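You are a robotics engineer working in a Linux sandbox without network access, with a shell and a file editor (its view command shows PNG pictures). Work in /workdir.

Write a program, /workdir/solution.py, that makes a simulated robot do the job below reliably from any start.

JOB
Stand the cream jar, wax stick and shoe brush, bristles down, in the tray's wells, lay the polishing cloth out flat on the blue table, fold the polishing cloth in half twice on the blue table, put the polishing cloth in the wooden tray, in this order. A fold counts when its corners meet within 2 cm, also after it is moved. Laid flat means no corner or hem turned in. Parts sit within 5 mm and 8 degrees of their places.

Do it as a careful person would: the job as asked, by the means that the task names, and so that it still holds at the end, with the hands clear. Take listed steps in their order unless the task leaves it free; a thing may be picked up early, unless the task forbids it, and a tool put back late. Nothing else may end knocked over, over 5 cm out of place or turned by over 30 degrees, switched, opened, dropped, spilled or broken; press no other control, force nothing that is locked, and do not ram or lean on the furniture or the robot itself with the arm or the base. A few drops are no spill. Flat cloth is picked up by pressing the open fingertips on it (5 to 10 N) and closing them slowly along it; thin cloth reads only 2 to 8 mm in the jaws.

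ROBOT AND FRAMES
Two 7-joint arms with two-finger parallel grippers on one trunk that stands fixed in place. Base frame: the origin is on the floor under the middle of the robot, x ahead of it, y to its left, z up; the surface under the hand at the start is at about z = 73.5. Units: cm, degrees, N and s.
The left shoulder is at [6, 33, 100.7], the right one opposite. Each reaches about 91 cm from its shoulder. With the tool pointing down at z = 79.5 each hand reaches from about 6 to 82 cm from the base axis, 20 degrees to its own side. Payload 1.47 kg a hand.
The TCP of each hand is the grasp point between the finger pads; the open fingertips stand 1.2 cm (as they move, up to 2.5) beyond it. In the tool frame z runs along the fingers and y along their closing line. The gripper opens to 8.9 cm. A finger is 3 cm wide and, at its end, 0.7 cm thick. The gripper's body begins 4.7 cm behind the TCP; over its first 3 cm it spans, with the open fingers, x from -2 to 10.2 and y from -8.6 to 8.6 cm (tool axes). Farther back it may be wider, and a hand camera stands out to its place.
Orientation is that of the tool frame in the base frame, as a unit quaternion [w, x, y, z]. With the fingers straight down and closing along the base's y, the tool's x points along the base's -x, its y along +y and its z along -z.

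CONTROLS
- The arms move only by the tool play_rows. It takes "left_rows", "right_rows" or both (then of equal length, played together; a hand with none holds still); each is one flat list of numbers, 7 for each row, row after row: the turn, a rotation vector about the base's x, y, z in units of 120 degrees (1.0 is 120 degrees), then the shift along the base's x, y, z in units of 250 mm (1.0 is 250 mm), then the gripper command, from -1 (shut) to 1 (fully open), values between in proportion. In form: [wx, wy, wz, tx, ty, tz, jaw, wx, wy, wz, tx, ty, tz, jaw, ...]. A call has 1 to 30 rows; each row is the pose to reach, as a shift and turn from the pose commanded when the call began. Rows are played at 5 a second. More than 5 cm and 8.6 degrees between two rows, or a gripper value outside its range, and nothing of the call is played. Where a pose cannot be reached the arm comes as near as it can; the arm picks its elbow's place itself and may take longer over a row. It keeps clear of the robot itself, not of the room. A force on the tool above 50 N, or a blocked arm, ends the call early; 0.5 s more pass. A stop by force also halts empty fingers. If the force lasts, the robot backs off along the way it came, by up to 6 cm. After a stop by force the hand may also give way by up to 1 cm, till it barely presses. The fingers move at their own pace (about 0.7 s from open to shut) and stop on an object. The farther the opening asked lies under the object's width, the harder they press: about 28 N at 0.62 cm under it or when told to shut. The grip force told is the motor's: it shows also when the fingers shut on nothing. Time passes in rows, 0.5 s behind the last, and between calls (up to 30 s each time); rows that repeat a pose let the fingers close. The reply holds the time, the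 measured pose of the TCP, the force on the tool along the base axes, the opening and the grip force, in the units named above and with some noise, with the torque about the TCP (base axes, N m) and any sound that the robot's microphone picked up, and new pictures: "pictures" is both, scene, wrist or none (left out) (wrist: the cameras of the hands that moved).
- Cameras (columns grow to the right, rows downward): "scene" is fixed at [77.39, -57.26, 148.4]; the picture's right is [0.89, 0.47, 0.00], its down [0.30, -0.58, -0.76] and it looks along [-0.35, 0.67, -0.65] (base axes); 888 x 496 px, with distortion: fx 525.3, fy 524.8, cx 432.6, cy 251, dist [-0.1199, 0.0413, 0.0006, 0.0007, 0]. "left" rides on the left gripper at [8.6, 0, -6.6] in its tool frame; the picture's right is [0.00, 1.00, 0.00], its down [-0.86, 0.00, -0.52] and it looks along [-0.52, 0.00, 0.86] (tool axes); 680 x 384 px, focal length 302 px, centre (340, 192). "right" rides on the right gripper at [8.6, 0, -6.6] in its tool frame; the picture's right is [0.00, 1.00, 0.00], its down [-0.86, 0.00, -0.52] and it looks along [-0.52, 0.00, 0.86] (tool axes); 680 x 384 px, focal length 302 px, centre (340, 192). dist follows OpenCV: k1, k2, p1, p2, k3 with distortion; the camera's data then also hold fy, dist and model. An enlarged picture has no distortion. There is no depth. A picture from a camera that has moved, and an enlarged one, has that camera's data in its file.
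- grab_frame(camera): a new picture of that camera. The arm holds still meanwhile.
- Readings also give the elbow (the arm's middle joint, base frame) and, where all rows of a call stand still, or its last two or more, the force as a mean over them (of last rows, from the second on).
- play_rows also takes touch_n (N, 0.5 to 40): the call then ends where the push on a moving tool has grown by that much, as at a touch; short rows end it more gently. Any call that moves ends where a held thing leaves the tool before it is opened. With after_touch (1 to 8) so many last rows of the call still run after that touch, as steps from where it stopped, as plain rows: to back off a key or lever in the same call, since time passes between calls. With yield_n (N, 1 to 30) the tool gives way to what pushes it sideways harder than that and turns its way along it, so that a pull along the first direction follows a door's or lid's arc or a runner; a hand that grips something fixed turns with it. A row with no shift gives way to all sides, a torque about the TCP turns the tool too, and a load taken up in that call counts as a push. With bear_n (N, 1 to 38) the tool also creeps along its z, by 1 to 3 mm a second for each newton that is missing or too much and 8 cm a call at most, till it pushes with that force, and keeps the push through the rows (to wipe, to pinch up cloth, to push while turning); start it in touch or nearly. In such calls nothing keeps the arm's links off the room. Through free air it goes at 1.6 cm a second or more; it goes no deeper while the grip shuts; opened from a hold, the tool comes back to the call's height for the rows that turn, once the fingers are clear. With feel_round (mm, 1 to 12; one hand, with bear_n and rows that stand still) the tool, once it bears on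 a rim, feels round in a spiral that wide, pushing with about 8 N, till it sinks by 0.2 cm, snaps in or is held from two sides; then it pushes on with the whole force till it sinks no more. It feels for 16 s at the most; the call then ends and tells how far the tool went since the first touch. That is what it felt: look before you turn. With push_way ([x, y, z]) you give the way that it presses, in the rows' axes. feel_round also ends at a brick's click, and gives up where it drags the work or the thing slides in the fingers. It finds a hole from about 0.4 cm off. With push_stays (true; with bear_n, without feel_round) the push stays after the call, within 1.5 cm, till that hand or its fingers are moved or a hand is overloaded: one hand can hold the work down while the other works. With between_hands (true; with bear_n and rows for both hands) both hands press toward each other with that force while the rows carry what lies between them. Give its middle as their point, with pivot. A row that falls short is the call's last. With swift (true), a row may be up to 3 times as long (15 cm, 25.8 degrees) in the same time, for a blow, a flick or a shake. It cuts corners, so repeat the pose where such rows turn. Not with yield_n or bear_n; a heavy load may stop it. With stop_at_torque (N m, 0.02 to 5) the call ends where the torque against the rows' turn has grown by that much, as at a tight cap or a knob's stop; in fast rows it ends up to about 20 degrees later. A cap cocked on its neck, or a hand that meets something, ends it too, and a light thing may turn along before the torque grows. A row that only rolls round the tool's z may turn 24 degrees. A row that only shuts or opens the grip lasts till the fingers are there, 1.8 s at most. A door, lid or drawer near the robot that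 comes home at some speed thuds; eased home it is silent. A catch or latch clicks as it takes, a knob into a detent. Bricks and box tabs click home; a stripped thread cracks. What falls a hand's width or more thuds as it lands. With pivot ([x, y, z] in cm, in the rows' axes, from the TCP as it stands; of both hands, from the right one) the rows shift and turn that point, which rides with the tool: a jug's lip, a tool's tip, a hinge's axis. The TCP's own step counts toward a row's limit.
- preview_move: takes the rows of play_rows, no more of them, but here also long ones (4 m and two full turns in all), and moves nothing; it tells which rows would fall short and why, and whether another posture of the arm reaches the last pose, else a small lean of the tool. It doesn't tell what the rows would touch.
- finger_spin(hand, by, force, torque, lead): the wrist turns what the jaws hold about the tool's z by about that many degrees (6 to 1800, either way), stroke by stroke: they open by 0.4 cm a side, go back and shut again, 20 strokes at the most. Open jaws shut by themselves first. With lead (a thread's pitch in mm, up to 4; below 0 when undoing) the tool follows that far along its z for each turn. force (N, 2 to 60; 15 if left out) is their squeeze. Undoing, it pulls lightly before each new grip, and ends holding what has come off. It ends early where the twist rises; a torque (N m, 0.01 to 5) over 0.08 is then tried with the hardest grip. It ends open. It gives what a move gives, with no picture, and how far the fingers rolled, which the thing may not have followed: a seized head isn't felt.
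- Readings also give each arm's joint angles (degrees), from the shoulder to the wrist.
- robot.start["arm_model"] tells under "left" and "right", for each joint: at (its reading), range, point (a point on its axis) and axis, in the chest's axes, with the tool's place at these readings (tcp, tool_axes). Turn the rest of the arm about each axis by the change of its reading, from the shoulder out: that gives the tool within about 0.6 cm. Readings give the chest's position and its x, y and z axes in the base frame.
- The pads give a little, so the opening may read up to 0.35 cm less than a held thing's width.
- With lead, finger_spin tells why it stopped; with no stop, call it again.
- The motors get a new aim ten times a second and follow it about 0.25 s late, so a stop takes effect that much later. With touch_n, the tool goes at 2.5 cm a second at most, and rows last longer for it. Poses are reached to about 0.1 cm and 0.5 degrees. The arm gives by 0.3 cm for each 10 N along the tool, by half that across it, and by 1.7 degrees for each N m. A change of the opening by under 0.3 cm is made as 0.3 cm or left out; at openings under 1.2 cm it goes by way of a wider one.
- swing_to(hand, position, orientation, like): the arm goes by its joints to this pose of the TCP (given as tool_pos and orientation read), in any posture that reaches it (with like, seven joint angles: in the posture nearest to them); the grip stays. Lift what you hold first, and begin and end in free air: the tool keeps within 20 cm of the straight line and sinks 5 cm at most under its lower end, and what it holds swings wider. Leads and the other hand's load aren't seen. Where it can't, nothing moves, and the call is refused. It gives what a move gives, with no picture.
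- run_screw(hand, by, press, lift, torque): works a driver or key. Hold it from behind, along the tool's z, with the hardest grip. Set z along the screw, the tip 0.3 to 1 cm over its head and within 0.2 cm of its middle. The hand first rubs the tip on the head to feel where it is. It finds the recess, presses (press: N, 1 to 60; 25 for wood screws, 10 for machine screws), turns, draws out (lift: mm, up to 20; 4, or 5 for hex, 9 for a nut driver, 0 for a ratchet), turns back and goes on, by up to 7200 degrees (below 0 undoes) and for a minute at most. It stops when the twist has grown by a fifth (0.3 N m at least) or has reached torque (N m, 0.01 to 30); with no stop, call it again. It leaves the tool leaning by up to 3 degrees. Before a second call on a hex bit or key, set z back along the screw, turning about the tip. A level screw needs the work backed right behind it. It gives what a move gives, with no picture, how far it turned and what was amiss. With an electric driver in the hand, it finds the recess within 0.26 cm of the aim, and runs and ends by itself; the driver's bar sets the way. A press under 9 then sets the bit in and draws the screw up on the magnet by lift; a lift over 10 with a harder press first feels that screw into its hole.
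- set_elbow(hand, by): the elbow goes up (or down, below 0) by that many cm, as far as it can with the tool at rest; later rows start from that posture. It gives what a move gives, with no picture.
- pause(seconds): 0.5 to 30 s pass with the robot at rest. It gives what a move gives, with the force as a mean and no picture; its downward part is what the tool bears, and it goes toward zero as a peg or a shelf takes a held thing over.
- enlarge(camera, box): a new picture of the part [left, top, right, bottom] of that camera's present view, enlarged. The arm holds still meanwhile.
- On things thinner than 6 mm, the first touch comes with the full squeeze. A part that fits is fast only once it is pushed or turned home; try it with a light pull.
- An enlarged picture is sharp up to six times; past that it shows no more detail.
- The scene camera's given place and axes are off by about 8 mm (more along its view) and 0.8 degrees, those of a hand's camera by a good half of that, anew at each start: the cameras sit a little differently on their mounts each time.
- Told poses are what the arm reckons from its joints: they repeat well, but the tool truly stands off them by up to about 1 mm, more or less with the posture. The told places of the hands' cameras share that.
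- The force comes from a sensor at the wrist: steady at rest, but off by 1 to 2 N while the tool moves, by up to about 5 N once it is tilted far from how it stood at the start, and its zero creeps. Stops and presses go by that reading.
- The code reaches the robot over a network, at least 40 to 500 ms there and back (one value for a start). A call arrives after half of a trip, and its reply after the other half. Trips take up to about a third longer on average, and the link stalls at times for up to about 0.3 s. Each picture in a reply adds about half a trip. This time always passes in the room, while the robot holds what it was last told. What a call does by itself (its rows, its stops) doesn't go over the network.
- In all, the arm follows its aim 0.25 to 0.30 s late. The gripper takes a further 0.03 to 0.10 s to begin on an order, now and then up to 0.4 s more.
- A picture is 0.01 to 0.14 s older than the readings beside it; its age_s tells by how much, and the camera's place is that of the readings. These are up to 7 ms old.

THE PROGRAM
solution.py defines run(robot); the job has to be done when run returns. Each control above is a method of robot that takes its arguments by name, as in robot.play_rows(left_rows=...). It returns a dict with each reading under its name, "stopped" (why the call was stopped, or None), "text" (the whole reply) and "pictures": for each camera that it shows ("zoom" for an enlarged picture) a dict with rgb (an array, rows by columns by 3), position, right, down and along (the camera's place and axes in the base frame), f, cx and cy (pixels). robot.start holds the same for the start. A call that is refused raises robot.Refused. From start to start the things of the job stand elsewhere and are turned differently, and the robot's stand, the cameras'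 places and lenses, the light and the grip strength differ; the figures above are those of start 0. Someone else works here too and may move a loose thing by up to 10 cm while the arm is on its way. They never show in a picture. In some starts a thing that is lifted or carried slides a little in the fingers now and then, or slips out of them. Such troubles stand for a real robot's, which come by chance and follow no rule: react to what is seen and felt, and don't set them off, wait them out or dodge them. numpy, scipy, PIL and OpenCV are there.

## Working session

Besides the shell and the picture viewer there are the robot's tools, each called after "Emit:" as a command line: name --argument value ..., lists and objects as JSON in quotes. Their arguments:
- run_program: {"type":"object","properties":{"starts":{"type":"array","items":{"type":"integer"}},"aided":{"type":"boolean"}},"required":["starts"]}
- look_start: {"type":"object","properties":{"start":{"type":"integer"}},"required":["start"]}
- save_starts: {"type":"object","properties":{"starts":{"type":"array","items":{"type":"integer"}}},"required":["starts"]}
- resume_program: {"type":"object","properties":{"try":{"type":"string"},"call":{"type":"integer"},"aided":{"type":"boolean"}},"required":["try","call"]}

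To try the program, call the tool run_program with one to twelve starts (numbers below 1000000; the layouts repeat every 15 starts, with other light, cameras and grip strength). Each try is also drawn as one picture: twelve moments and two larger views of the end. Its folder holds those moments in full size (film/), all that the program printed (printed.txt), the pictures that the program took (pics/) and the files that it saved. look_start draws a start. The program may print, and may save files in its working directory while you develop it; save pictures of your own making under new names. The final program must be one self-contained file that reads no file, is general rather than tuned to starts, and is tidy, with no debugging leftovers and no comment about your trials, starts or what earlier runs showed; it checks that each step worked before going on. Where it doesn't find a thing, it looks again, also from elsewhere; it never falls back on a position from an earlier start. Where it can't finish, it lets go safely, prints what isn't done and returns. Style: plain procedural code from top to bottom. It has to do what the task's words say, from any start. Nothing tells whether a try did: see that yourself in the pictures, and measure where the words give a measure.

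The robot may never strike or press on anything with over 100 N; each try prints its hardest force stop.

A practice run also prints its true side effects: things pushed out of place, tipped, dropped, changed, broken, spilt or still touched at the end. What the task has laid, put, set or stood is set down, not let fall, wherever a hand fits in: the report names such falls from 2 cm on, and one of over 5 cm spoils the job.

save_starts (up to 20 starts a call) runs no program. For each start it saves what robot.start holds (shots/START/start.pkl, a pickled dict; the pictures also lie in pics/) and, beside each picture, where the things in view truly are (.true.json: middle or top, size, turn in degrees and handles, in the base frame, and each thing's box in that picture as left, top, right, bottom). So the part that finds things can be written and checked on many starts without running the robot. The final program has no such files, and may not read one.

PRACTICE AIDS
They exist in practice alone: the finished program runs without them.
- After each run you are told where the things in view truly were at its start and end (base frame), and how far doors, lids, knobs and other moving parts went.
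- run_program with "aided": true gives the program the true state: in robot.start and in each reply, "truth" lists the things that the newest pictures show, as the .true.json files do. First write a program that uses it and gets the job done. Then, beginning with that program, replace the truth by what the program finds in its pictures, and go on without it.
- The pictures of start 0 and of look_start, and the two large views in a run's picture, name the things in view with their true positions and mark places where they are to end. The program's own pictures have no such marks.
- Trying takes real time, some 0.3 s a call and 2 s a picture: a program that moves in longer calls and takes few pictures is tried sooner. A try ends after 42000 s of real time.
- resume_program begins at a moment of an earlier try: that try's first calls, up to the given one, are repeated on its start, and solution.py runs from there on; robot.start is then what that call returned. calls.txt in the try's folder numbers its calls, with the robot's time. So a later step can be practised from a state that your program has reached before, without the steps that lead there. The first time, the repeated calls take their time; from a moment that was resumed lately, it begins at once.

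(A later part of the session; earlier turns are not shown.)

```bash
cd /workdir && cat src/f_fold.py src/y_main.py
```

```text
# ---------------------------------------------------------------- folding and stowing
# Both hands carry a crease or an end of the cloth, and lay it down with that part leading.
# Stations: how far the fingertips are short of the goal, how high, and their tilt.

FIRST_FOLD = [(21.5, 17.0, 0.0), (21.5, 13.8, 0.0), (11.5, 11.8, 14.0), (8.0, 9.8, 20.0), (5.0, 6.8, 26.0),
              (2.0, 2.5, 32.0), (0.0, 1.2, 32.0)]
LIFT_END = [(0.5, 5.0, 0.0), (2.0, 12.5, 0.0), (-3.0, 12.5, 0.0)]
SECOND_FOLD = [(12.0, 12.5, 0.0), (8.0, 10.7, 12.0), (4.0, 7.3, 22.0), (1.1, 3.6, 22.0), (0.0, 1.4, 22.0)]
LIFT_SQUARE = [(-2.0, 6.0, 0.0), (-7.0, 13.0, 0.0), (-9.0, 21.0, 0.0)]
INTO_BAY = [(14.0, 21.0, 0.0), (14.0, 15.0, 0.0), (13.0, 12.5, 4.0), (8.0, 8.0, 11.0), (2.5, 3.6, 18.0),
            (0.0, 2.2, 18.0)]
HANDS_APART, SLIDE_WIDTH, EDGE_WIDTH, OVERHANG, BITE = 11.4, 8.0, 4.5, 1.35, 2.35
EDGE_TILTS = (32.0, 26.0, 19.0)


def midlines(corners):
    middles = (corners + np.roll(corners, 1, 0)) / 2
    return sorted([middles[[0, 2]], middles[[1, 3]]], key=lambda ends: length(ends[0] - ends[1]))


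def near_and_far(line, forward=0.0):
    """The middles of the folded cloth's two ends that follow each other most nearly in this direction."""
    short, long = midlines(box_of(line))
    axes = [long] if length(long[0] - long[1]) > 0.75 * CLOTH_SIZE else [short, long]
    return max((ends[::k] for ends in axes for k in (1, -1)), key=lambda ends: unit(ends[1] - ends[0]) @ way(forward))


def is_folded(line, times):
    """Whether this is the outline of the cloth folded in half so many times, edge on edge."""
    if line is None or not times:
        return line is not None and is_flat(line, 0.6)
    short, long = (length(a - b) for a, b in midlines(box_of(line)))
    note('folded?', times, short, long, area(line), dists()); zooms(line)  #DBG
    if times == 1:
        return 13.8 < short < 15.9 and 28.5 < long < 31.4 and area(line) > 395
    return 12.5 < short and long < 16.6 and area(line) > 165
def zooms(line):  #DBG
    if S.get('zoomed') == S['calls']: return  #DBG
    Z = []  #DBG
    for p in S['pictures']:  #DBG
        u = project(p, np.c_[line, np.full(len(line), S['z'] + 0.5)]); a, b = np.maximum(u.min(0) - 12, 0), np.minimum(u.max(0) + 12, [679, 383])  #DBG
        try: Z.append(S['robot'].enlarge(camera=p['hand'], box=[int(v) for v in (*a, *b)])['pictures']['zoom'])  #DBG
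        except S['robot'].Refused: pass  #DBG
    S['zoomed'] = S['calls']; dump('see', pictures=S['pictures'], line=line, truth=cloth_truth(), zooms=[dict(z) for z in Z])  #DBG
def dists():  #DBG
    c = np.array(cloth_truth()[0]) if cloth_truth() else np.zeros((4, 3))  #DBG
    return 'DIST', [round(float(length(c[i] - c[j])), 1) for i, j in ((0, 1), (1, 2), (2, 3), (3, 0), (0, 2), (1, 3))]  #DBG


def laying_paths(stations, goal, forward, gap, headings):
    """The hands' paths when they lay what they hold at the goal, the left hand lying across from the right one."""
    across = way(forward + 90.0) * np.sign(way(forward)[0])
    return {hand: [tip_pose(hand, goal - back * way(forward) + SIDE[hand] * gap / 2 * across, height,
                            headings[hand], -tilt * way(forward)) for back, height, tilt in stations]
            for hand in HANDS}


def facing(turn=0.0):
    """Headings at which the hands stand closest together, with their cameras outward."""
    return {hand: turn + SIDE[hand] * 90.0 for hand in HANDS}


def carry_cloth(paths, step):
    """Take the held cloth along these paths; tells whether both hands still hold it."""
    if move(paths, step=step, settle=2) or min(map(opening, HANDS)) < EMPTY:
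        put_cloth_down(HANDS)
        return False
    snap('carried'); note(dists())  #DBG
    return True


def draw_off(forward):
    """Open the tilted fingers, draw them out from under the cloth and bring the hands up and apart."""
    set_jaws(dict.fromkeys(HANDS, 2.5), wait=1)
    paths = {hand: [reaching(hand, *shifted(pose_now(hand), np.append(3.5 * way(forward), 1.0)), spare=0.3)]
             for hand in HANDS}
    move(paths, step=0.8, settle=0)
    for hand in HANDS:
        apart = np.append(5.0 * unit(tcp(hand) - tcp(OTHER[hand]))[:2], 0.0)
        clear = reaching(hand, *shifted(paths[hand][0], np.append(way(forward), 5.0)))
        paths[hand] = [clear, reaching(hand, clear[0] + apart + 4.0 * UP, clear[1])]
    move(paths, step=2.0, settle=0)


def first_fold(line):
    """Pinch the flat cloth at both ends of a midline, lift it till the halves hang together and lay them down."""
    forward, goal = 65.0, np.array([S["edge"] + 22.0, lane() + 6.0])
    corners = line[cdist(square_of(line), line).argmin(1)]
    creases = [(nearest_turn(forward + 90.0 - angle_of(a - b), 0.0), (a + b) / 2, length(a - b) - 4.0)
               for ends in midlines(corners) for a, b in (ends, ends[::-1])]
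    for turn, middle, gap in sorted(creases, key=lambda crease: abs(crease[0])):
        heading = forward - 90.0
        spots = {hand: middle + SIDE[hand] * gap / 2 * way(forward + 90.0 - turn) for hand in HANDS}
        grasps = {hand: pinch_pose(spot, heading - turn) for hand, spot in spots.items()}
        laying = laying_paths(FIRST_FOLD, goal, forward, gap, dict.fromkeys(HANDS, heading))
        paths = {hand: [tip_pose(hand, spot, height, heading - turn) for height in (7.0, 17.0)] + laying[hand]
                 for hand, spot in spots.items()}
        if reachable({hand: [*approach(hand, hover_over(hand, own), 10.0), own, *paths[hand]]
                      for hand, own in grasps.items()}):
            break
    else:
        return
    if not hover(grasps, line, PINCH_WIDTH):
        return
    pinch(grasps, 0.45, (0.0, 0.0))
    if not all(ONE_LAYER <= opening(hand) < WEDGED for hand in HANDS):
        release(HANDS)
    elif carry_cloth({hand: own[:3] for hand, own in paths.items()}, 2.0) \
            and carry_cloth({hand: own[3:] for hand, own in paths.items()}, 1.5):
        draw_off(forward)


def edge_place():
    """Where the cloth's near end is seen to jut over the table's edge: as far between the arms as the tray allows."""
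    return np.array([S["edge"] - OVERHANG - 0.5, np.clip(-3.0, lane() - 11.8, lane() + 11.8)])


def slide_to_edge(line, forward, nudge=None):
    """Press the fingertips on the middle of the folded cloth, and turn and slide it to the table's near edge.

    With a nudge it goes just so far along x.  Tells whether the cloth was there to be slid.
    """
    near, far = near_and_far(line, forward)
    middle, goal, turn = (near + far) / 2, edge_place() + [length(far - near) / 2, 0.0], -angle_of(far - near)
    goal[0] = goal[0] if nudge is None else middle[0] + nudge
    press = pinch_pose(middle, outward("right", middle) - turn / 2, width=SLIDE_WIDTH)
    park("left")
    if not hover({"right": press}, line, SLIDE_WIDTH):
        return False
    come_down({"right": press})
    height = tcp("right")[2] - S["z"] - 0.2
    roomy = [middle[0], np.clip(middle[1], lane() - 7.0, lane() + 7.0)] if abs(turn) > 10 else middle
    go("right", *[pose(at_height(spot, height), press[1] + share * turn)
                  for spot, share in ((middle, 0.0), (roomy, 0.1), (roomy, 0.9), (goal, 1.0))], step=0.5, settle=2)
    note('slid', force("right"), nudge, turn)  #DBG
    go("right", raised("right", 8.0), step=1.0, settle=0)
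    return True


def look_at_end(line):
    """Bring the hands over the cloth's jutting end; gives the point of that end under each, or None."""
    near, far = near_and_far(line)
    note('at edge?', near, far, angle_of(far - near), S["edge"], lane())  #DBG
    if (np.abs(near - edge_place()) > [0.9, 1.5]).any() or abs(angle_of(far - near)) > 3.5:
        return None
    ys = {hand: near[1] + SIDE[hand] * HANDS_APART / 2 for hand in HANDS}
    travel({hand: edge_pose(hand, at_height((S["edge"] + 2.5, y), 5.0), 0.0, EDGE_WIDTH) for hand, y in ys.items()},
           dict.fromkeys(HANDS, EDGE_WIDTH), height=10.0)
    pictures = {hand: take_picture(hand) for hand in HANDS}
    dump('end', pictures=list(pictures.values()), line=line, truth=cloth_truth())  #DBG
    if has_moved(line, pictures["left"]):
        return None
    return {hand: np.array([edge_near(pictures[hand], near[0] + 0.5, y + np.arange(-1.5, 1.5, 0.1)), y])
            for hand, y in ys.items()}


def bring_to_edge(line, times, forward=0.0):
    """Slide the folded cloth till its end juts rightly over the edge; gives its outline and that end, or None."""
    for attempt in range(6):
        ends = None if forward else look_at_end(line)
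        nudge = ends and S["edge"] - OVERHANG - np.mean([end[0] for end in ends.values()])
        note('ends', ends, nudge)  #DBG
        if ends and abs(nudge) < 0.2 + 0.05 * attempt:
            return line, ends
        forward = 0.0 if slide_to_edge(line, forward, nudge) else forward
        line = see_cloth()
        if not is_folded(line, times):
            break
    return None


def edge_pose(hand, tip, tilt, width):
    """The pose with the inner fingertip resting on this point and, by the tilt, the outer one lower down."""
    turned = SIDE[hand] * 90.0, (tilt, 0.0)
    return pose(tip - tool_axes(*turned) @ [0.0, SIDE[hand] * width / 2, tip_length(width)], *turned)


def roll_jaws(tips, stages):
    """Take each hand's jaws through its stages of tilt and opening, with the inner fingertip at rest."""
    rows = {}
    for hand, own in stages.items():
        steps = np.vstack([np.linspace(a, b, 6)[1:] for a, b in zip(own, own[1:])] + [own[-1]] * 2)
        rows[hand] = rows_to(hand, [edge_pose(hand, tips[hand], *step) for step in steps], steps[:, 1])
        S["width"][hand] = own[-1][1]
    play(rows)


def edge_tilt(hand, tip):
    """The steepest tilt that the arm manages over this point, so that its outer finger gets well under the cloth."""
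    return next((tilt for tilt in EDGE_TILTS[:-1] if reachable({hand: [edge_pose(hand, tip, tilt + 2.0, EDGE_WIDTH)]})),
                EDGE_TILTS[-1])


def leaves_layer(hand, tip):
    """Whether the hand's camera shows cloth still jutting out beside the jaws that have lifted its end."""
    picture = take_picture(hand)
    beside = map_points(tip[:2] - 3.0, tip[:2] + [-0.5 - opening(hand) / 2, 3.0], 0.05, 0.0)
    yellow = sample(hues(picture)[1], project(picture, beside)) - S["cast"][hand][1]
    note('flap', hand, 0.05 ** 2 * np.sum(yellow > 0.4))  #DBG
    return 0.05 ** 2 * np.sum(yellow > 0.4) > 0.7


def take_at_edge(ends, least, most):
    """Pin the cloth inside the table's edge and roll its jutting end up into the jaws.

    Tells whether the jaws and the cameras then show all layers held; else it lets go.
    """
    tips = {hand: at_height((max(x + BITE, S["edge"] + 0.7), y), 0.0) for hand, (x, y) in ends.items()}
    tilts = {hand: edge_tilt(hand, tip) for hand, tip in tips.items()}
    grasps = {hand: edge_pose(hand, tips[hand], tilts[hand], EDGE_WIDTH) for hand in HANDS}
    if not move({hand: [shifted(own, 4.0 * UP)] for hand, own in grasps.items()}, step=1.0, settle=0):
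        come_down(grasps)
    note('arms', tilts, *[(S['now'][h + '_joint angles'], S['now'][h + '_elbow']) for h in HANDS])  #DBG
    if all(length(tcp(hand) - own[0]) < 1.4 for hand, own in grasps.items()):
        tips = {hand: at_height(tips[hand], tcp(hand)[2] - grasps[hand][0][2]) for hand in HANDS}
        roll_jaws(tips, {hand: [(tilts[hand], EDGE_WIDTH), (tilts[hand], tip[0] - ends[hand][0] - 0.25),
                                (0.0, tip[0] - S["edge"] + 0.3), (0.0, 0.0)] for hand, tip in tips.items()})
        note('closed', *[(opening(h), force(h), S['now'][h + '_grip_force']) for h in grasps])  #DBG
        move({hand: [shifted(pose_now(hand), 1.5 * UP)] for hand in HANDS}, step=0.5, settle=2)
        note('lifted', *[(opening(h), force(h), S['now'][h + '_grip_force']) for h in grasps])  #DBG
        dump('bit', pictures=[take_picture(h) for h in HANDS], truth=cloth_truth(), tips=tips)  #DBG
        if all(least[hand] <= opening(hand) < most and not leaves_layer(hand, tips[hand]) for hand in HANDS):
            return True
        roll_jaws(tips, dict.fromkeys(HANDS, [(0.0, 0.0), (0.0, 0.0), (0.0, EDGE_WIDTH)]))
    move({hand: [pose(at_height(tcp(hand), 9.0), SIDE[hand] * 90.0)] for hand in HANDS}, step=1.0, settle=0)
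    return False


def end_paths(stations, goal, forward=0.0):
    """The paths of the hands that hold an end of the folded cloth."""
    return laying_paths(stations, goal, forward, HANDS_APART, facing(nearest_turn(forward, 0.0, 180.0)))


def far_end():
    """The middle of the held strip's far end, as it lies on the table; or None."""
    pictures = [take_picture(hand) for hand in HANDS]
    line = cloth_outline(pictures, 0.3)
    dump('far', pictures=pictures, line=line, truth=cloth_truth())  #DBG
    if line is None or not 12.0 < line[:, 0].max() - tcp("left")[0] < 20.0:
        return None
    short = line[:, 0].max() - line[:, 0]
    y = np.percentile(line[(short > 2.0) & (short < 6.0), 1], [25, 75]).mean()
    end = line[(short < 3.0) & (np.abs(line[:, 1] - y) < 6.0), 0]
    note('far end', np.median(end), y, cloth_truth())  #DBG
    return np.array([np.median(end), y]) if len(end) else None


def second_fold(line, ends):
    """Lift the strip's near end, see where its far end then lies and lay the one on the other."""
    near, far = near_and_far(line)
    held = sum(ends.values()) / 2 + [BITE, 0.0]
    if not (take_at_edge(ends, {"left": ONE_LAYER, "right": TWO_LAYERS}, FOUR_LAYERS)
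            and carry_cloth(end_paths(LIFT_END, held), 1.5)):
        return
    end = far_end()
    end = held + [19.0, 0.0] if end is None else end
    lying = angle_of(end - held)
    goal, forward = end - BITE * way(lying), lying + angle_of(far - near)
    if carry_cloth(end_paths(SECOND_FOLD, goal, forward), 1.2):
        set_jaws(dict.fromkeys(HANDS, 2.5), wait=1)
        for station, gap, step in (((-4.0, 1.1, 0.0), 0.0, 0.6), ((-4.0, 7.0, 0.0), 0.0, 2.0), ((0.0, 12.0, 0.0), 10.0, 3.0)):
            move(laying_paths([station], goal, forward, HANDS_APART + gap, facing(forward)), step=step, settle=0)


def into_bay(stations):
    return end_paths(stations, on_tray(BAY_MIDDLE + [-4.8, 0.0])[:2], S["tray"][2] + 180.0)


def stow(ends):
    """Take the folded cloth by its open end, see where the tray is and lay the cloth in its bay."""
    if not (take_at_edge(ends, {"left": FOUR_LAYERS, "right": 0.3}, WEDGED)
            and carry_cloth(end_paths(LIFT_SQUARE, sum(ends.values()) / 2 + [BITE, 0.0]), 2.0)
            and carry_cloth(into_bay(INTO_BAY[:1]), 2.0)):
        return
    pictures = [take_picture(hand) for hand in HANDS]
    dump('hang', pictures=pictures)  #DBG
    for picture in pictures:
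        picture["clear"] &= ~ndimage.binary_dilation(colours(picture)["cloth"], iterations=6)
    refresh_tray(pictures)
    if carry_cloth(into_bay(INTO_BAY), 1.5):
        set_jaws(dict.fromkeys(HANDS, 2.5), wait=1)
        move(into_bay([(-0.5, 1.9, 0.0)]), step=0.6, widths=dict.fromkeys(HANDS, EDGE_WIDTH))
        move(into_bay([(-0.5, 8.0, 0.0)]), step=1.0, settle=0)


# ---------------------------------------------------------------- the job

STEPS = [f"stand the {name} in its well" for name in THINGS] + [
    "lay the cloth out flat", "fold the cloth in half twice", "put the cloth in the tray"]


def begin(robot):
    S.update(robot=robot, now=robot.start, z=73.5, width=dict.fromkeys(HANDS, FULL_OPEN), table=None, done=0,
             drawn=0, frames={}, stood=[], touched=set(), misses=[], pinched={}, doubtful=[])


def fold_twice(line):
    """Fold the flat cloth in half twice; gives its outline if that worked, else None."""
    for _ in range(3):
        first_fold(line)
        line = see_cloth()
        if not is_folded(line, 0):
            break
    for _ in range(3):
        at_edge = is_folded(line, 1) and bring_to_edge(line, 1)
        if not at_edge:
            break
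        second_fold(*at_edge)
        line = see_cloth()
    return line if is_folded(line, 2) else None


def put_in_tray(line):
    """Turn the folded cloth's open end to the table's edge and stow it; tells whether it lies folded in the bay."""
    for forward in (180.0, 0.0, 0.0):
        at_edge = bring_to_edge(line, 2, forward)
        if not at_edge:
            break
        stow(at_edge[1])
        line = see_cloth()
        if not is_folded(line, 2):
            break
        if over_tray(line.mean(0)):
            return over_bay(line, 0.3).mean() > 0.95
    return False


def do_steps():
    """Do the steps in their order, counting those that hold; a cloth that goes wrong is laid out anew."""
    for name in THINGS:
        if not stand_in_well(name):
            return
        S["stood"].append(name)
        S["done"] += 1
    pickle.dump({k: v for k, v in S.items() if k not in ('robot', 'now', 'pictures')}, open('state.pkl', 'wb'))  #DBG
    for _ in range(4):
        note('ROUND')  #DBG
        S["done"] = len(THINGS)
        line = spread_cloth()
        if line is None:
            return
        S["done"] += 1
        line = fold_twice(line)
        if line is not None:
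            S["done"] += 1
            if put_in_tray(line):
                S["done"] += 1
                note('DONE', dists())  #DBG
                return


def set_down_what_is_held():
    for hand in HANDS:
        if S["now"][hand + "_grip_force"] > 5.0 and opening(hand) > EMPTY:
            touch_down(hand, tcp(hand)[2] - S["z"], step=0.5)
            let_go(hand)


def run(robot):
    begin(robot)
    try:
        if any(survey(attempt) for attempt in range(3)):
            do_steps()
    except robot.Refused as refusal:
        print("A call was refused:", refusal)
        set_down_what_is_held()
    park(*HANDS)
    print('t', S['now']['t'])  #DBG
    for step in STEPS[S["done"]:]:
        print("Not done:", step)
```

```bash
cd /workdir && cat src/d_cloth.py src/e_spread.py
```

```text
# ---------------------------------------------------------------- seeing the cloth

def tray_mask(picture):
    corners = rectangle((0, 0), np.array(TRAY_SIZE) + 1.0)
    return hull_mask(picture, np.vstack([on_tray(corners, 0.0), on_tray(corners, 6.5)]))


def cloth_outline(pictures, height=0.2):
    """The outline of the cloth on the table, anticlockwise, with a point every 0.2 cm; or None."""
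    grid = map_points(S["table"][0] - 4, S["table"][1] + 4, 0.1, height)
    inside, seen = True, False
    for picture in pictures:
        pixels = project(picture, grid)
        shown = sample(picture["clear"], pixels) > 0.99
        plain = over_table(grid, -1.5) & (sample(tray_mask(picture), pixels) < 0.01)
        yellow = sample(colours(picture)["cloth"], pixels) + over_bay(grid, -0.8) * sample(picture["glaring"], pixels)
        cloth = np.where(plain, sample(picture["not blue"], pixels), yellow)
        inside = inside & (~shown | (cloth > 0.5))
        seen = seen | shown
    mask = cv2.morphologyEx((inside & seen).astype(np.uint8), cv2.MORPH_OPEN, np.ones((3, 3), np.uint8))
    mask = cv2.morphologyEx(mask, cv2.MORPH_CLOSE, cv2.getStructuringElement(cv2.MORPH_ELLIPSE, (13, 13)))
    contours = cv2.findContours(mask, cv2.RETR_EXTERNAL, cv2.CHAIN_APPROX_NONE)[0]
    contour = max(contours, key=cv2.contourArea, default=None)
    if contour is None or cv2.contourArea(contour) < 3000:
        return None
    points = ndimage.gaussian_filter1d(grid[contour[:, 0, 1], contour[:, 0, 0], :2], 1.5, axis=0, mode="wrap")
    points = points if area(points) > 0 else points[::-1]
    run = np.append(0, np.cumsum(length(np.roll(points, -1, 0) - points)))
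    return np.stack([np.interp(np.arange(0, run[-1], 0.2), run[:-1], own, period=run[-1]) for own in points.T], 1)


def cross(a, b):
    return a[..., 0] * b[..., 1] - a[..., 1] * b[..., 0]


def area(polygon):
    return cross(polygon, np.roll(polygon, -1, 0)).sum() / 2


def straight_run(points):
    """How far these outline points go on nearly straight, in cm."""
    for count in range(10, min(len(points), 170), 3):
        aside = cross(points[3:count] - points[3], unit(points[count] - points[3]))
        if np.abs(aside).max() > 0.15 + 0.008 * count:
            break
    return 0.2 * count


def outline_corners(line):
    """The outline's jutting points, each with its tip, the ways of its two legs and how like a corner it is."""
    before, after = unit(np.roll(line, 10, 0) - line), unit(np.roll(line, -10, 0) - line)
    bend = 180 - np.degrees(np.arctan2(cross(after, before), (after * before).sum(1))) % 360
    corners = []
    for index in np.flatnonzero((bend == ndimage.maximum_filter1d(bend, 17, mode="wrap")) & (bend > 30)):
        ahead = np.roll(line, -index, 0)
        sides = ahead, np.roll(ahead[::-1], 1, 0)
        legs = [unit(side[12:18].mean(0) - side[3:9].mean(0)) for side in sides]
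        angle = np.degrees(np.arctan2(cross(*legs), legs[0] @ legs[1])) % 360
        starts = [side[3:9].mean(0) for side in sides]
        tip = starts[0] + legs[0] * cross(starts[1] - starts[0], legs[1]) / max(cross(*legs), 0.2)
        runs = [straight_run(side) for side in sides]
        likeness = (np.exp(-((angle - 88) / 22) ** 2) * np.exp(-(length(tip - line[index]) / 0.7) ** 2)
                    * np.prod(np.clip(np.array(runs) / 8, 0, 1) ** 0.5))
        corners.append({"index": index, "tip": tip if length(tip - line[index]) < 1 else line[index], "legs": legs,
                        "angle": angle, "runs": runs, "likeness": likeness})
    return corners


def box_of(line):
    """The corners of the least rectangle round an outline, anticlockwise."""
    corners = cv2.boxPoints(cv2.minAreaRect(line.astype(np.float32))).astype(float)
    return corners if area(corners) > 0 else corners[::-1]


def square_of(line):
    """The four points where the sides of a squarish outline would meet."""
    tips = []
    for corner in box_of(line):
        ahead = np.roll(line, -np.argmin(length(line - corner)), 0)
        (a, u), (b, v) = [(side[12:27].mean(0), unit(side[35:50].mean(0) - side[12:27].mean(0)))
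                          for side in (ahead, ahead[::-1])]
        tips.append(a + u * cross(b - a, v) / max(cross(u, v), 0.2))
    return np.array(tips)


def is_flat(line, slack):
    """Whether this is the outline of the whole cloth with nothing turned in, give or take the slack."""
    if area(line) < (CLOTH_SIZE - 1.1 - slack / 2) ** 2:
        return False
    tips = square_of(line)
    sides, apart = length(tips - np.roll(tips, 1, 0)), cdist(outline(tips, 0.2)[0], line)
    note('flat?', slack, area(line), sides, apart.min(0).max(), apart.min(1).max(), cdist(tips, line).min(1))  #DBG
    return sides.min() > CLOTH_SIZE - 1.8 - slack and max(apart.min(0).max(), apart.min(1).max()) < 0.85 + slack


def stuck_corner(line):
    """The place where the cloth, otherwise flat, has the very tip of a corner tucked in; or None."""
    gaps = cdist(square_of(line), line) if is_flat(line, 1.0) else np.zeros((1, 1))
    worst = gaps[gaps.min(1).argmax()]
    return line[worst.argmin()] if worst.min() > 0.75 else None


# ---------------------------------------------------------------- handling the cloth

EMPTY, ONE_LAYER, TWO_LAYERS, FOUR_LAYERS, WEDGED = 0.1, 0.17, 0.225, 0.37, 0.8


def look_at_cloth(middle=None):
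    """Pictures from both hands, looking down on the free part of the table."""
    middle = np.array([57.0, lane()] if middle is None else middle)
    views = {hand: reaching(hand, *view_pose(middle + [-5.0, SIDE[hand] * 13.0], 40.0)) for hand in HANDS}
    move({hand: [raised(hand, 12.0), views[hand]] for hand in HANDS}, step=4.8,
         widths=dict.fromkeys(HANDS, FULL_OPEN), settle=2)
    for hand in HANDS:
        unwind(hand)
    pictures = [take_picture(hand) for hand in HANDS]
    note('LOOK', cloth_truth()); S['pictures'] = pictures  #DBG
    return pictures


def see_cloth(middle=None):
    """The cloth's outline on the table or in the tray, or None."""
    pictures = look_at_cloth(middle)
    line = cloth_outline(pictures)
    if line is None or over_tray(line, 2.0).any():
        pictures = look_at_cloth(S["tray"][:2] + [5.0, -3.0]) if line is None or over_bay(line.mean(0), 4.0) else pictures
        refresh_tray(pictures)
        line = cloth_outline(pictures, 1.0 if line is None or over_bay(line.mean(0)) else 0.2)
    return line
def cloth_truth():  #DBG
    t = tr('polishing cloth')  #DBG
    return (t['own_corners'], t['lies_open'], t['top_z']) if t else None  #DBG
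def snap(tag):  #DBG
    S['truth'] = S['robot'].grab_frame(camera='scene').get('truth', []); note('snap', tag, cloth_truth(), *[(tcp(h), opening(h)) for h in HANDS])  #DBG
def dump(tag, **k):  #DBG
    pickle.dump({'S': {k: v for k, v in S.items() if k not in ('robot', 'now', 'pictures')}, **{a: [{x: y for x, y in p.items() if x in ('hand', 'width', 'rgb', 'f', 'centre', 'told_place', 'told_axes')} for p in b] if a == 'pictures' else b for a, b in k.items()}}, open('d%03d_%s.pkl' % (S['calls'], tag), 'wb'))  #DBG


def has_moved(line, picture):
    """Whether this picture shows bare table where the cloth's rim should be."""
    rim = line + unit(np.roll(line, -5, 0) - np.roll(line, 5, 0))[:, ::-1] * [-0.8, 0.8]
    pixels = project(picture, np.c_[rim, np.full(len(rim), S["z"] + 0.2)])
    bare = sample(colours(picture)["blue"], pixels).sum() / max(sample(picture["clear"], pixels).sum(), 30)
    note('bare', bare)  #DBG
    return bare > 0.2


def pinch_pose(spot, heading, pitch=0.0, width=PINCH_WIDTH):
    """The pose at which the fingertips rest on the table at this spot."""
    lean = pitch * way(heading)
    axes = tool_axes(heading, lean)
    return pose(at_height(spot, 0.0) - tip_length(width) * axes[:, 2] + 1.2 * np.sign(pitch) * axes[:, 0], heading, lean)


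def pinch_options(line, corner):
    """For each hand the poses that pinch the cloth near an outline's corner, each with its cost."""
    cell, options = 0.1, {hand: [] for hand in HANDS}
    mask = cv2.fillPoly(np.zeros((200, 200), np.uint8), [np.int32(np.round((line - corner["tip"]) / cell)) + 100], 1)
    depth = cell * ndimage.distance_transform_edt(mask)
    offsets = np.mgrid[-6.4:6.5:0.2, -6.4:6.5:0.2].reshape(2, -1).T
    on_table = over_table(corner["tip"] + offsets, -2.5)
    for heading in angle_of(corner["legs"][0]) + np.arange(0, 360, 15):
        tips = rectangle((0, 0), (1.8, PINCH_WIDTH + 1.2)) @ about(UP, heading)[:2, :2].T
        fitting = offsets[on_table & (sample(depth, (offsets[:, None] + tips) / cell + 100).min(1) >= 0.6)]
        for hand in HANDS if len(fitting) else ():
            offset, own = fitting[np.argmin(length(fitting))], nearest_turn(heading, outward(hand, corner["tip"]))
            for pitch in sorted(range(-25, 26, 5), key=abs):
                hand_pose = pinch_pose(corner["tip"] + offset, own, pitch)
                cost = strain(hand, hand_pose) + abs(pitch) / 8 + length(offset) / 2
                if cost < np.inf and clearance(hand_points(hand_pose), None) > 0.4:
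                    options[hand].append((cost, hand_pose))
                    break
    return options


def rub(pushes, widths):
    """Open or shut the fingertips slowly, pressed down so far; a hand that slides keeps one of them at rest."""
    rows = {}
    for hand, push in pushes.items():
        start, slide, (_, y, z) = opening(hand), S["pinched"][hand][1], axes_now(hand).T
        rows[hand] = [[0, 0, 0, *(slide * (w - start) / 2 * y - (tip_length(w) - tip_length(start)) * z - push * UP) / 25,
                       jaw_command(w)] for w in [widths[0], *widths, widths[-1], widths[-1]]]
    S["width"].update(dict.fromkeys(pushes, widths[-1]))
    play(rows)


def hover_over(hand, grasp):
    return reaching(hand, *shifted(grasp, 7.0 * UP), spare=0.3)


def hover(grasps, line, width):
    """Bring the open hands over these grasps; tells whether the cloth is still where it was seen."""
    travel({hand: hover_over(hand, own) for hand, own in grasps.items()}, dict.fromkeys(grasps, width), height=10.0)
    return not has_moved(line, take_picture(next(iter(grasps))))


def come_down(grasps):
    """Lower the hands to these grasps, each till its fingertips touch."""
    move({hand: [shifted(own, 1.4 * UP)] for hand, own in grasps.items()}, step=0.5, settle=0, touch_n=6.0)
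    for hand, own in grasps.items():
        go(hand, shifted(own, -0.5 * UP), step=0.25, settle=0, touch_n=3.0)
    note('touched', *[(tcp(h) - grasps[h][0], force(h)[2]) for h in grasps])  #DBG


def pinch(grasps, push, slides):
    """Press the open fingertips on the cloth, close them and lift a little."""
    S["width"].update(dict.fromkeys(grasps, PINCH_WIDTH))
    come_down(grasps)
    S["pinched"].update({hand: (PINCH_WIDTH, slide) for hand, slide in zip(grasps, slides)})
    rub(dict.fromkeys(grasps, push), np.linspace(PINCH_WIDTH, 0.0, 8))
    note('closed', *[(opening(h), S['now'][h + '_grip_force'], force(h)[2]) for h in grasps])  #DBG
    move({hand: [shifted(pose_now(hand), 1.5 * UP)] for hand in grasps}, step=0.75, settle=2)
    note('lifted', *[(h, opening(h), S['now'][h + '_grip_force']) for h in grasps])  #DBG


def pinch_rim(grasps, line):
    """Pinch the cloth near its rim, with the inner fingers at rest; gives the hands that then hold it."""
    holding = []
    for attempt in range(3):
        inward = {hand: unit(line.mean(0) - own[0][:2]) for hand, own in grasps.items() if hand not in holding}
        pinch({hand: shifted(grasps[hand], 0.5 * attempt * np.append(own, 0.0)) for hand, own in inward.items()},
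              0.42, [np.clip(1.5 * own @ way(grasps[hand][1] + 90), -1, 1) for hand, own in inward.items()])
        holding = [hand for hand in grasps if opening(hand) >= ONE_LAYER]
        if len(holding) == len(grasps):
            break
        release([hand for hand in grasps if hand not in holding])
    return holding


def release(hands):
    """Set the pinched cloth down and rub the pinched ridge flat with the opening fingertips."""
    for hand in hands:
        touch_down(hand, tcp(hand)[2] - S["z"] - tip_length(0.0) + 0.2, push=2.5, step=0.25)
    rub(dict.fromkeys(hands, 0.12), [0.0, *np.linspace(1.0, min(S["pinched"][hands[0]][0] + 1.0, FULL_OPEN), 8)])
    move({hand: [raised(hand, 8.0)] for hand in hands}, step=2.0, settle=0)


def draw_cloth_away(pictures):
    """Press the open fingertips on the crumpled cloth and slide it away from the things that it crowds."""
    S["drawn"] += 1
    line, feet = cloth_outline(pictures, 1.0), np.array([frame[0][:2] for frame in S["frames"].values()])
    if line is None:
        return

    def depth(points):
        return np.array([cv2.pointPolygonTest(np.float32(line), point, True) for point in points.tolist()])

    def crowding(shift):
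        astray = ~over_table(line + shift, -1.0) | over_tray(line + shift, 1.0)
        return sum(depth(feet - share * shift).max() for share in (0.25, 0.5, 0.75, 1.0)) + 40 * astray.mean()

    shift = np.append(min(circle((0, 0), 7.0), key=crowding), 0.0)
    spots = map_points(line.min(0), line.max(0), 0.5, 0.0).reshape(-1, 3)[:, :2]
    spot = spots[np.argmax(np.minimum(depth(spots), cdist(spots, feet).min(1) - 4.0))]
    presses = [(hand, pinch_pose(spot, outward(hand, spot) + turn, pitch))
               for hand, turn, pitch in product(HANDS, range(-90, 91, 30), (0, 10, 20))]
    hand, press = min(presses, key=lambda own: strain(*own) + strain(own[0], shifted(own[1], shift))
                      + length(own[1][2]) / 10 + abs(unit(shift)[:2] @ way(own[1][1] + 90.0))
                      + 9.0 * (clearance(hand_points(own[1]), None) < 0.4) - SIDE[own[0]] * spot[1] / 20)
    note('draw away', hand, press, shift)  #DBG
    park(OTHER[hand])
    if hover({hand: press}, line, PINCH_WIDTH):
        come_down({hand: press})
        start = shifted(pose_now(hand), -0.2 * UP)
        go(hand, start, shifted(start, shift), step=0.5, touch_n=20.0)
        note('drawn', force(hand))  #DBG
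        go(hand, raised(hand, 10.0), step=1.5, settle=0)


def tip_pose(hand, xy, height, heading, lean=(0.0, 0.0)):
    """The pose with the shut fingertips at this place, leaning outward if need be."""
    tip = at_height(xy, height)
    _, _, lean = reaching(hand, tip - tip_length(0.0) * tool_axes(heading, lean)[:, 2], heading, lean, spare=0.8)
    return pose(tip - tip_length(0.0) * tool_axes(heading, lean)[:, 2], heading, lean)


# ---------------------------------------------------------------- laying the cloth out
# A lay is a list of stations: how far the fingertips are beyond the table's near edge, how far each hand is
# to its own side of where it would be in the lane, and how high.

LAY_BY_ONE = [(12.0, -6.0, 39.0), (4.0, -11.0, 39.0), (6.0, -10.0, 34.0), (23.0, 2.0, 14.0), (37.0, 12.0, 1.5)]
LAY_OVER_EDGE = [(10.0, 0.0, 33.0), (-5.0, 0.0, 33.0), (-5.0, 0.0, 15.0), (6.0, 0.0, 9.0), (24.0, 0.0, 4.0),
                 (32.0, 0.0, 1.2)]
LAY_TOWARD = [(38.0, 0.0, 33.0), (42.0, 0.0, 31.0), (42.0, 0.0, 27.5), (27.0, 0.0, 18.5), (11.0, 0.0, 3.3),
              (5.5, 0.0, 1.2)]
HALF_OPEN = 470.0


def along_lane(stations, gap, headings):
    """The hands' paths through these stations, side by side at this gap."""
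    return {hand: [tip_pose(hand, (S["table"][0][0] + x, lane() + SIDE[hand] * (gap / 2 + aside)), height, heading)
                   for x, aside, height in stations] for hand, heading in headings.items()}


def side_by_side(grasps):
    """The gap between these grasps, and their headings once the hands have turned to stand side by side."""
    if len(grasps) == 1:
        return 0.0, {hand: float(np.clip(own[1], -60, 60)) for hand, own in grasps.items()}
    between = (grasps["left"][0] - grasps["right"][0])[:2]
    return length(between), {hand: own[1] + nearest_turn(90.0 - angle_of(between), 0.0) for hand, own in grasps.items()}


def lifted_off(grasps):
    """These grasps lifted, and a pair of them turned a little toward standing side by side."""
    middle = np.mean([own[0] for own in grasps.values()], 0)
    turn = 0.25 * (side_by_side(grasps)[1]["left"] - grasps["left"][1]) if len(grasps) == 2 else 0.0
    over = middle + [min(0.0, 60.0 - middle[0]) / 2, 0.0, 14.0]
    return {hand: reaching(hand, over + about(UP, turn) @ (position - middle), heading + turn, lean)
            for hand, (position, heading, lean) in grasps.items()}


def hang_and_lay(hands, stations):
    """Lift the pinched cloth till it hangs free, draw it taut and lay it out through these stations."""
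    grasps = {hand: pose_now(hand) for hand in hands}
    gap, headings = side_by_side(grasps)
    stopped = (move({hand: [own] for hand, own in lifted_off(grasps).items()}, step=3.0, settle=0)
               or move(along_lane(stations[:1], gap, headings), step=3.0))
    if len(hands) == 2 and not stopped:
        move(along_lane(stations[:1], 34.0, headings), step=0.25, settle=0, touch_n=2.0)
        gap = side_by_side({hand: pose_now(hand) for hand in hands})[0] - 0.5
        note('taut', gap, opening('left'), opening('right'))  #DBG
    if stopped or move(along_lane(stations, gap, headings), step=2.5):
        put_cloth_down(hands)
    else:
        release(hands)


def put_cloth_down(hands):
    """After a carry has failed, lay the cloth down with a hand that still holds it."""
    holding = [hand for hand in hands if opening(hand) > EMPTY]
    note('put down', hands, holding)  #DBG
    if len(hands) == 2 and holding:
        set_jaws({OTHER[holding[0]]: PINCH_WIDTH})
        park(OTHER[holding[0]])
        hang_and_lay(holding[:1], LAY_BY_ONE)
    elif holding:
        release(holding)


def pinch_places(line):
    """The outline's most promising corners, and the ends of the straight edges that run from the best of them."""
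    places = sorted(outline_corners(line), key=lambda corner: -corner["likeness"] + corner["angle"] / 500)[:7]
    for corner, k in product(places[:3], (0, 1)):
        index = (corner["index"] + (1 - 2 * k) * int(corner["runs"][k] / 0.2 - 10)) % len(line)
        if corner["runs"][k] > 15 and min(length(line[index] - place["tip"]) for place in places) > 3:
            places.append({"tip": line[index], "legs": [corner["legs"][k]] * 2, "runs": [0.0, 0.0],
                           "angle": 180.0, "likeness": 0.0})
    for place in places:
        place["trust"] = 0.3 if any(length(place["tip"] - spot) < 8 for spot in S["doubtful"]) else 1.0
        place["odds"] = place["trust"] * place["likeness"]
        place["worth"] = 5 * place["odds"] + place["trust"] * np.clip((150 - place["angle"]) / 40, 0, 1.5)
        place["options"] = pinch_options(line, place)
    return places


def runs_to(corner, place):
    """Whether the outline runs straight from this corner to this place."""
    between = place["tip"] - corner["tip"]
    return any(leg @ unit(between) > 0.93 and run > 0.8 * length(between) - 1
               for leg, run in zip(corner["legs"], corner["runs"]))


def pinch_choices(line, crosswise, flip):
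    """Ways to pinch and lay the cloth, or only those that flip it over, by how much they promise to open it.

    A pair of places that lies along the lane, so that the cloth gets turned, is worth so much more.
    """
    places = pinch_places(line)
    choices = [(place["worth"] - cost - 7, {hand: own}, LAY_BY_ONE) for place, hand in product(places, HANDS)
               for cost, own in sorted(place["options"][hand], key=lambda option: option[0])[:1]]
    for a, b in product(places, places):
        between = a["tip"] - b["tip"]
        span, turn = length(between), nearest_turn(90.0 - angle_of(between), 0.0)
        beyond = cross(line.mean(0) - b["tip"], between) > 0
        if span < 13 or abs(turn) > 110 or max(a["trust"], b["trust"]) < 1 or flip and not beyond:
            continue
        side = 27.3 < span < 31.5 and max(a["angle"], b["angle"]) < 135 and (runs_to(a, b) or runs_to(b, a))
        stations = LAY_TOWARD if beyond and not flip and (side or area(line) > HALF_OPEN) else LAY_OVER_EDGE
        worth = (a["worth"] + b["worth"] + 6 * (a["odds"] * runs_to(a, b) + b["odds"] * runs_to(b, a)) * min(1.0, span / 27)
                 + 7 * side + (0.5 + 3 * side) * (not beyond) - max(0.0, span - 31) - abs(turn) / 90
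                 + crosswise * abs(between[0]) / span)
        options = [sorted(((cost + (0.3 + 4 * side) * abs(way(own[1] + turn)[1]) + max(0.0, abs(own[1] + turn) - 100) / 5, own)
                           for cost, own in place["options"][hand]), key=lambda option: option[0])[:8]
                   for hand, place in zip(HANDS, (a, b))]
        pairs = sorted(((worth - left_cost - right_cost, {"left": left, "right": right}, stations)
                        for (left_cost, left), (right_cost, right) in product(*options)), key=lambda pair: -pair[0])
        room = 2.5 + 5.0 * (between[0] / span) ** 2
        apart = (pair for pair in pairs if cdist(*map(hand_points, pair[1].values())).min() > room)
        choices += islice(apart, 2)
    note('choices', *[(round(float(c[0]), 1), [(o[0][:2].round(), round(o[1])) for o in c[1].values()], c[2][0][0]) for c in sorted(choices, key=lambda choice: -choice[0])[:1]])  #DBG
    return [choice[1:] for choice in sorted(choices, key=lambda choice: -choice[0])]


def can_lay(grasps, stations):
    """Whether the arms can reach these grasps and lay the cloth from them, with the idle one out of the way."""
    lifted, laying = lifted_off(grasps), along_lane(stations, *side_by_side(grasps))
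    paths = {hand: [*approach(hand, hover_over(hand, own), 10.0), own, lifted[hand], *laying[hand]]
             for hand, own in grasps.items()}
    park(*[hand for hand in HANDS if hand not in grasps])
    return reachable({hand: [kept_clear(own, PINCH_WIDTH) for own in poses] for hand, poses in paths.items()})


def lay_anew(line, crosswise, flip=False):
    """Pinch the cloth where it promises most and lay it out; tells whether it was turned meanwhile."""
    choice = next((own for own in pinch_choices(line, crosswise, flip)[:15] if can_lay(*own)), None)
    if choice is None:
        return False
    grasps, stations = choice
    dump('spread', pictures=S['pictures'], line=line, grasps=grasps, truth=cloth_truth())  #DBG
    if not hover(grasps, line, PINCH_WIDTH):
        return False
    holding = pinch_rim(grasps, line)
    note('LAY', stations[0], holding)  #DBG
    if len(holding) == 1:
        park(OTHER[holding[0]])
    if holding:
        hang_and_lay(holding, stations if len(holding) == 2 else LAY_BY_ONE)
    S["doubtful"] = [tcp(hand)[:2] for hand in holding or grasps]
    return len(holding) < 2 or abs(unit(grasps["left"][0] - grasps["right"][0])[0]) > 0.7


def wipe_corner(line, corner):
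    """Hold the cloth down with one open hand and stroke this corner outward with the other."""
    out, width = unit(corner - line.mean(0)), 2.0
    for hand, turn in product(sorted(HANDS, key=lambda own: -SIDE[own] * out[1]), (0.0, 180.0)):
        heading = nearest_turn(angle_of(out) + 90.0, SIDE[hand] * 60.0, 180.0) - SIDE[hand] * turn
        presses = {hand: pinch_pose(corner - 4.0 * out, heading, width=width),
                   OTHER[hand]: pinch_pose(corner - 19.0 * out, -SIDE[hand] * 60.0, width=width)}
        stroke = shifted(presses[hand], np.append(9.0 * out, 0.0))
        if clearance(hand_points(stroke), None) > 0.3 and reachable(
                {own: [*approach(own, hover_over(own, press), 10.0), press, stroke if own == hand else press]
                 for own, press in presses.items()}):
            break
    else:
        return
    if hover(presses, line, width):
        come_down(presses)
        set_jaws({OTHER[hand]: width}, wait=8, bear_n=24.0, push_stays=True)
        start = shifted(pose_now(hand), -0.4 * UP)
        go(hand, start, shifted(start, np.append(9.0 * out, 0.0)), step=0.3, touch_n=20.0)
        note('wiped', force(hand), force(OTHER[hand])); snap('w')  #DBG
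        move({own: [raised(own, 8.0)] for own in HANDS}, step=1.0, widths=dict.fromkeys(HANDS, PINCH_WIDTH))
        S["doubtful"] = [corner]


def spread_cloth():
    """Hang and lay the cloth till it lies flat; gives its outline, or None."""
    S["doubtful"], unturned, nearly, wipes, wiped = [], 0, 0, 0, False
    for attempt in range(40):
        line = see_cloth(None if attempt else (66.0, lane()))
        if line is None:
            continue
        stuck = stuck_corner(line) if wipes < 3 else None
        if stuck is not None and wiped:
            S["doubtful"], wiped = [stuck], False
            lay_anew(line, 0.0, flip=True)
        elif stuck is not None:
            dump('wipe', pictures=S['pictures'], line=line, truth=cloth_truth())  #DBG
            wipe_corner(line, stuck)
            wipes, wiped = wipes + 1, True
        elif is_flat(line, 0.15 * max(0, nearly + wipes - 2)):
            dump('flat', pictures=S['pictures'], line=line, truth=cloth_truth())  #DBG
            return line
        else:
            nearly += is_flat(line, 1.0)
            turned = lay_anew(line, 3.0 * unturned)
            unturned = 0 if turned or area(line) < HALF_OPEN else unturned + 1
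    return None
```

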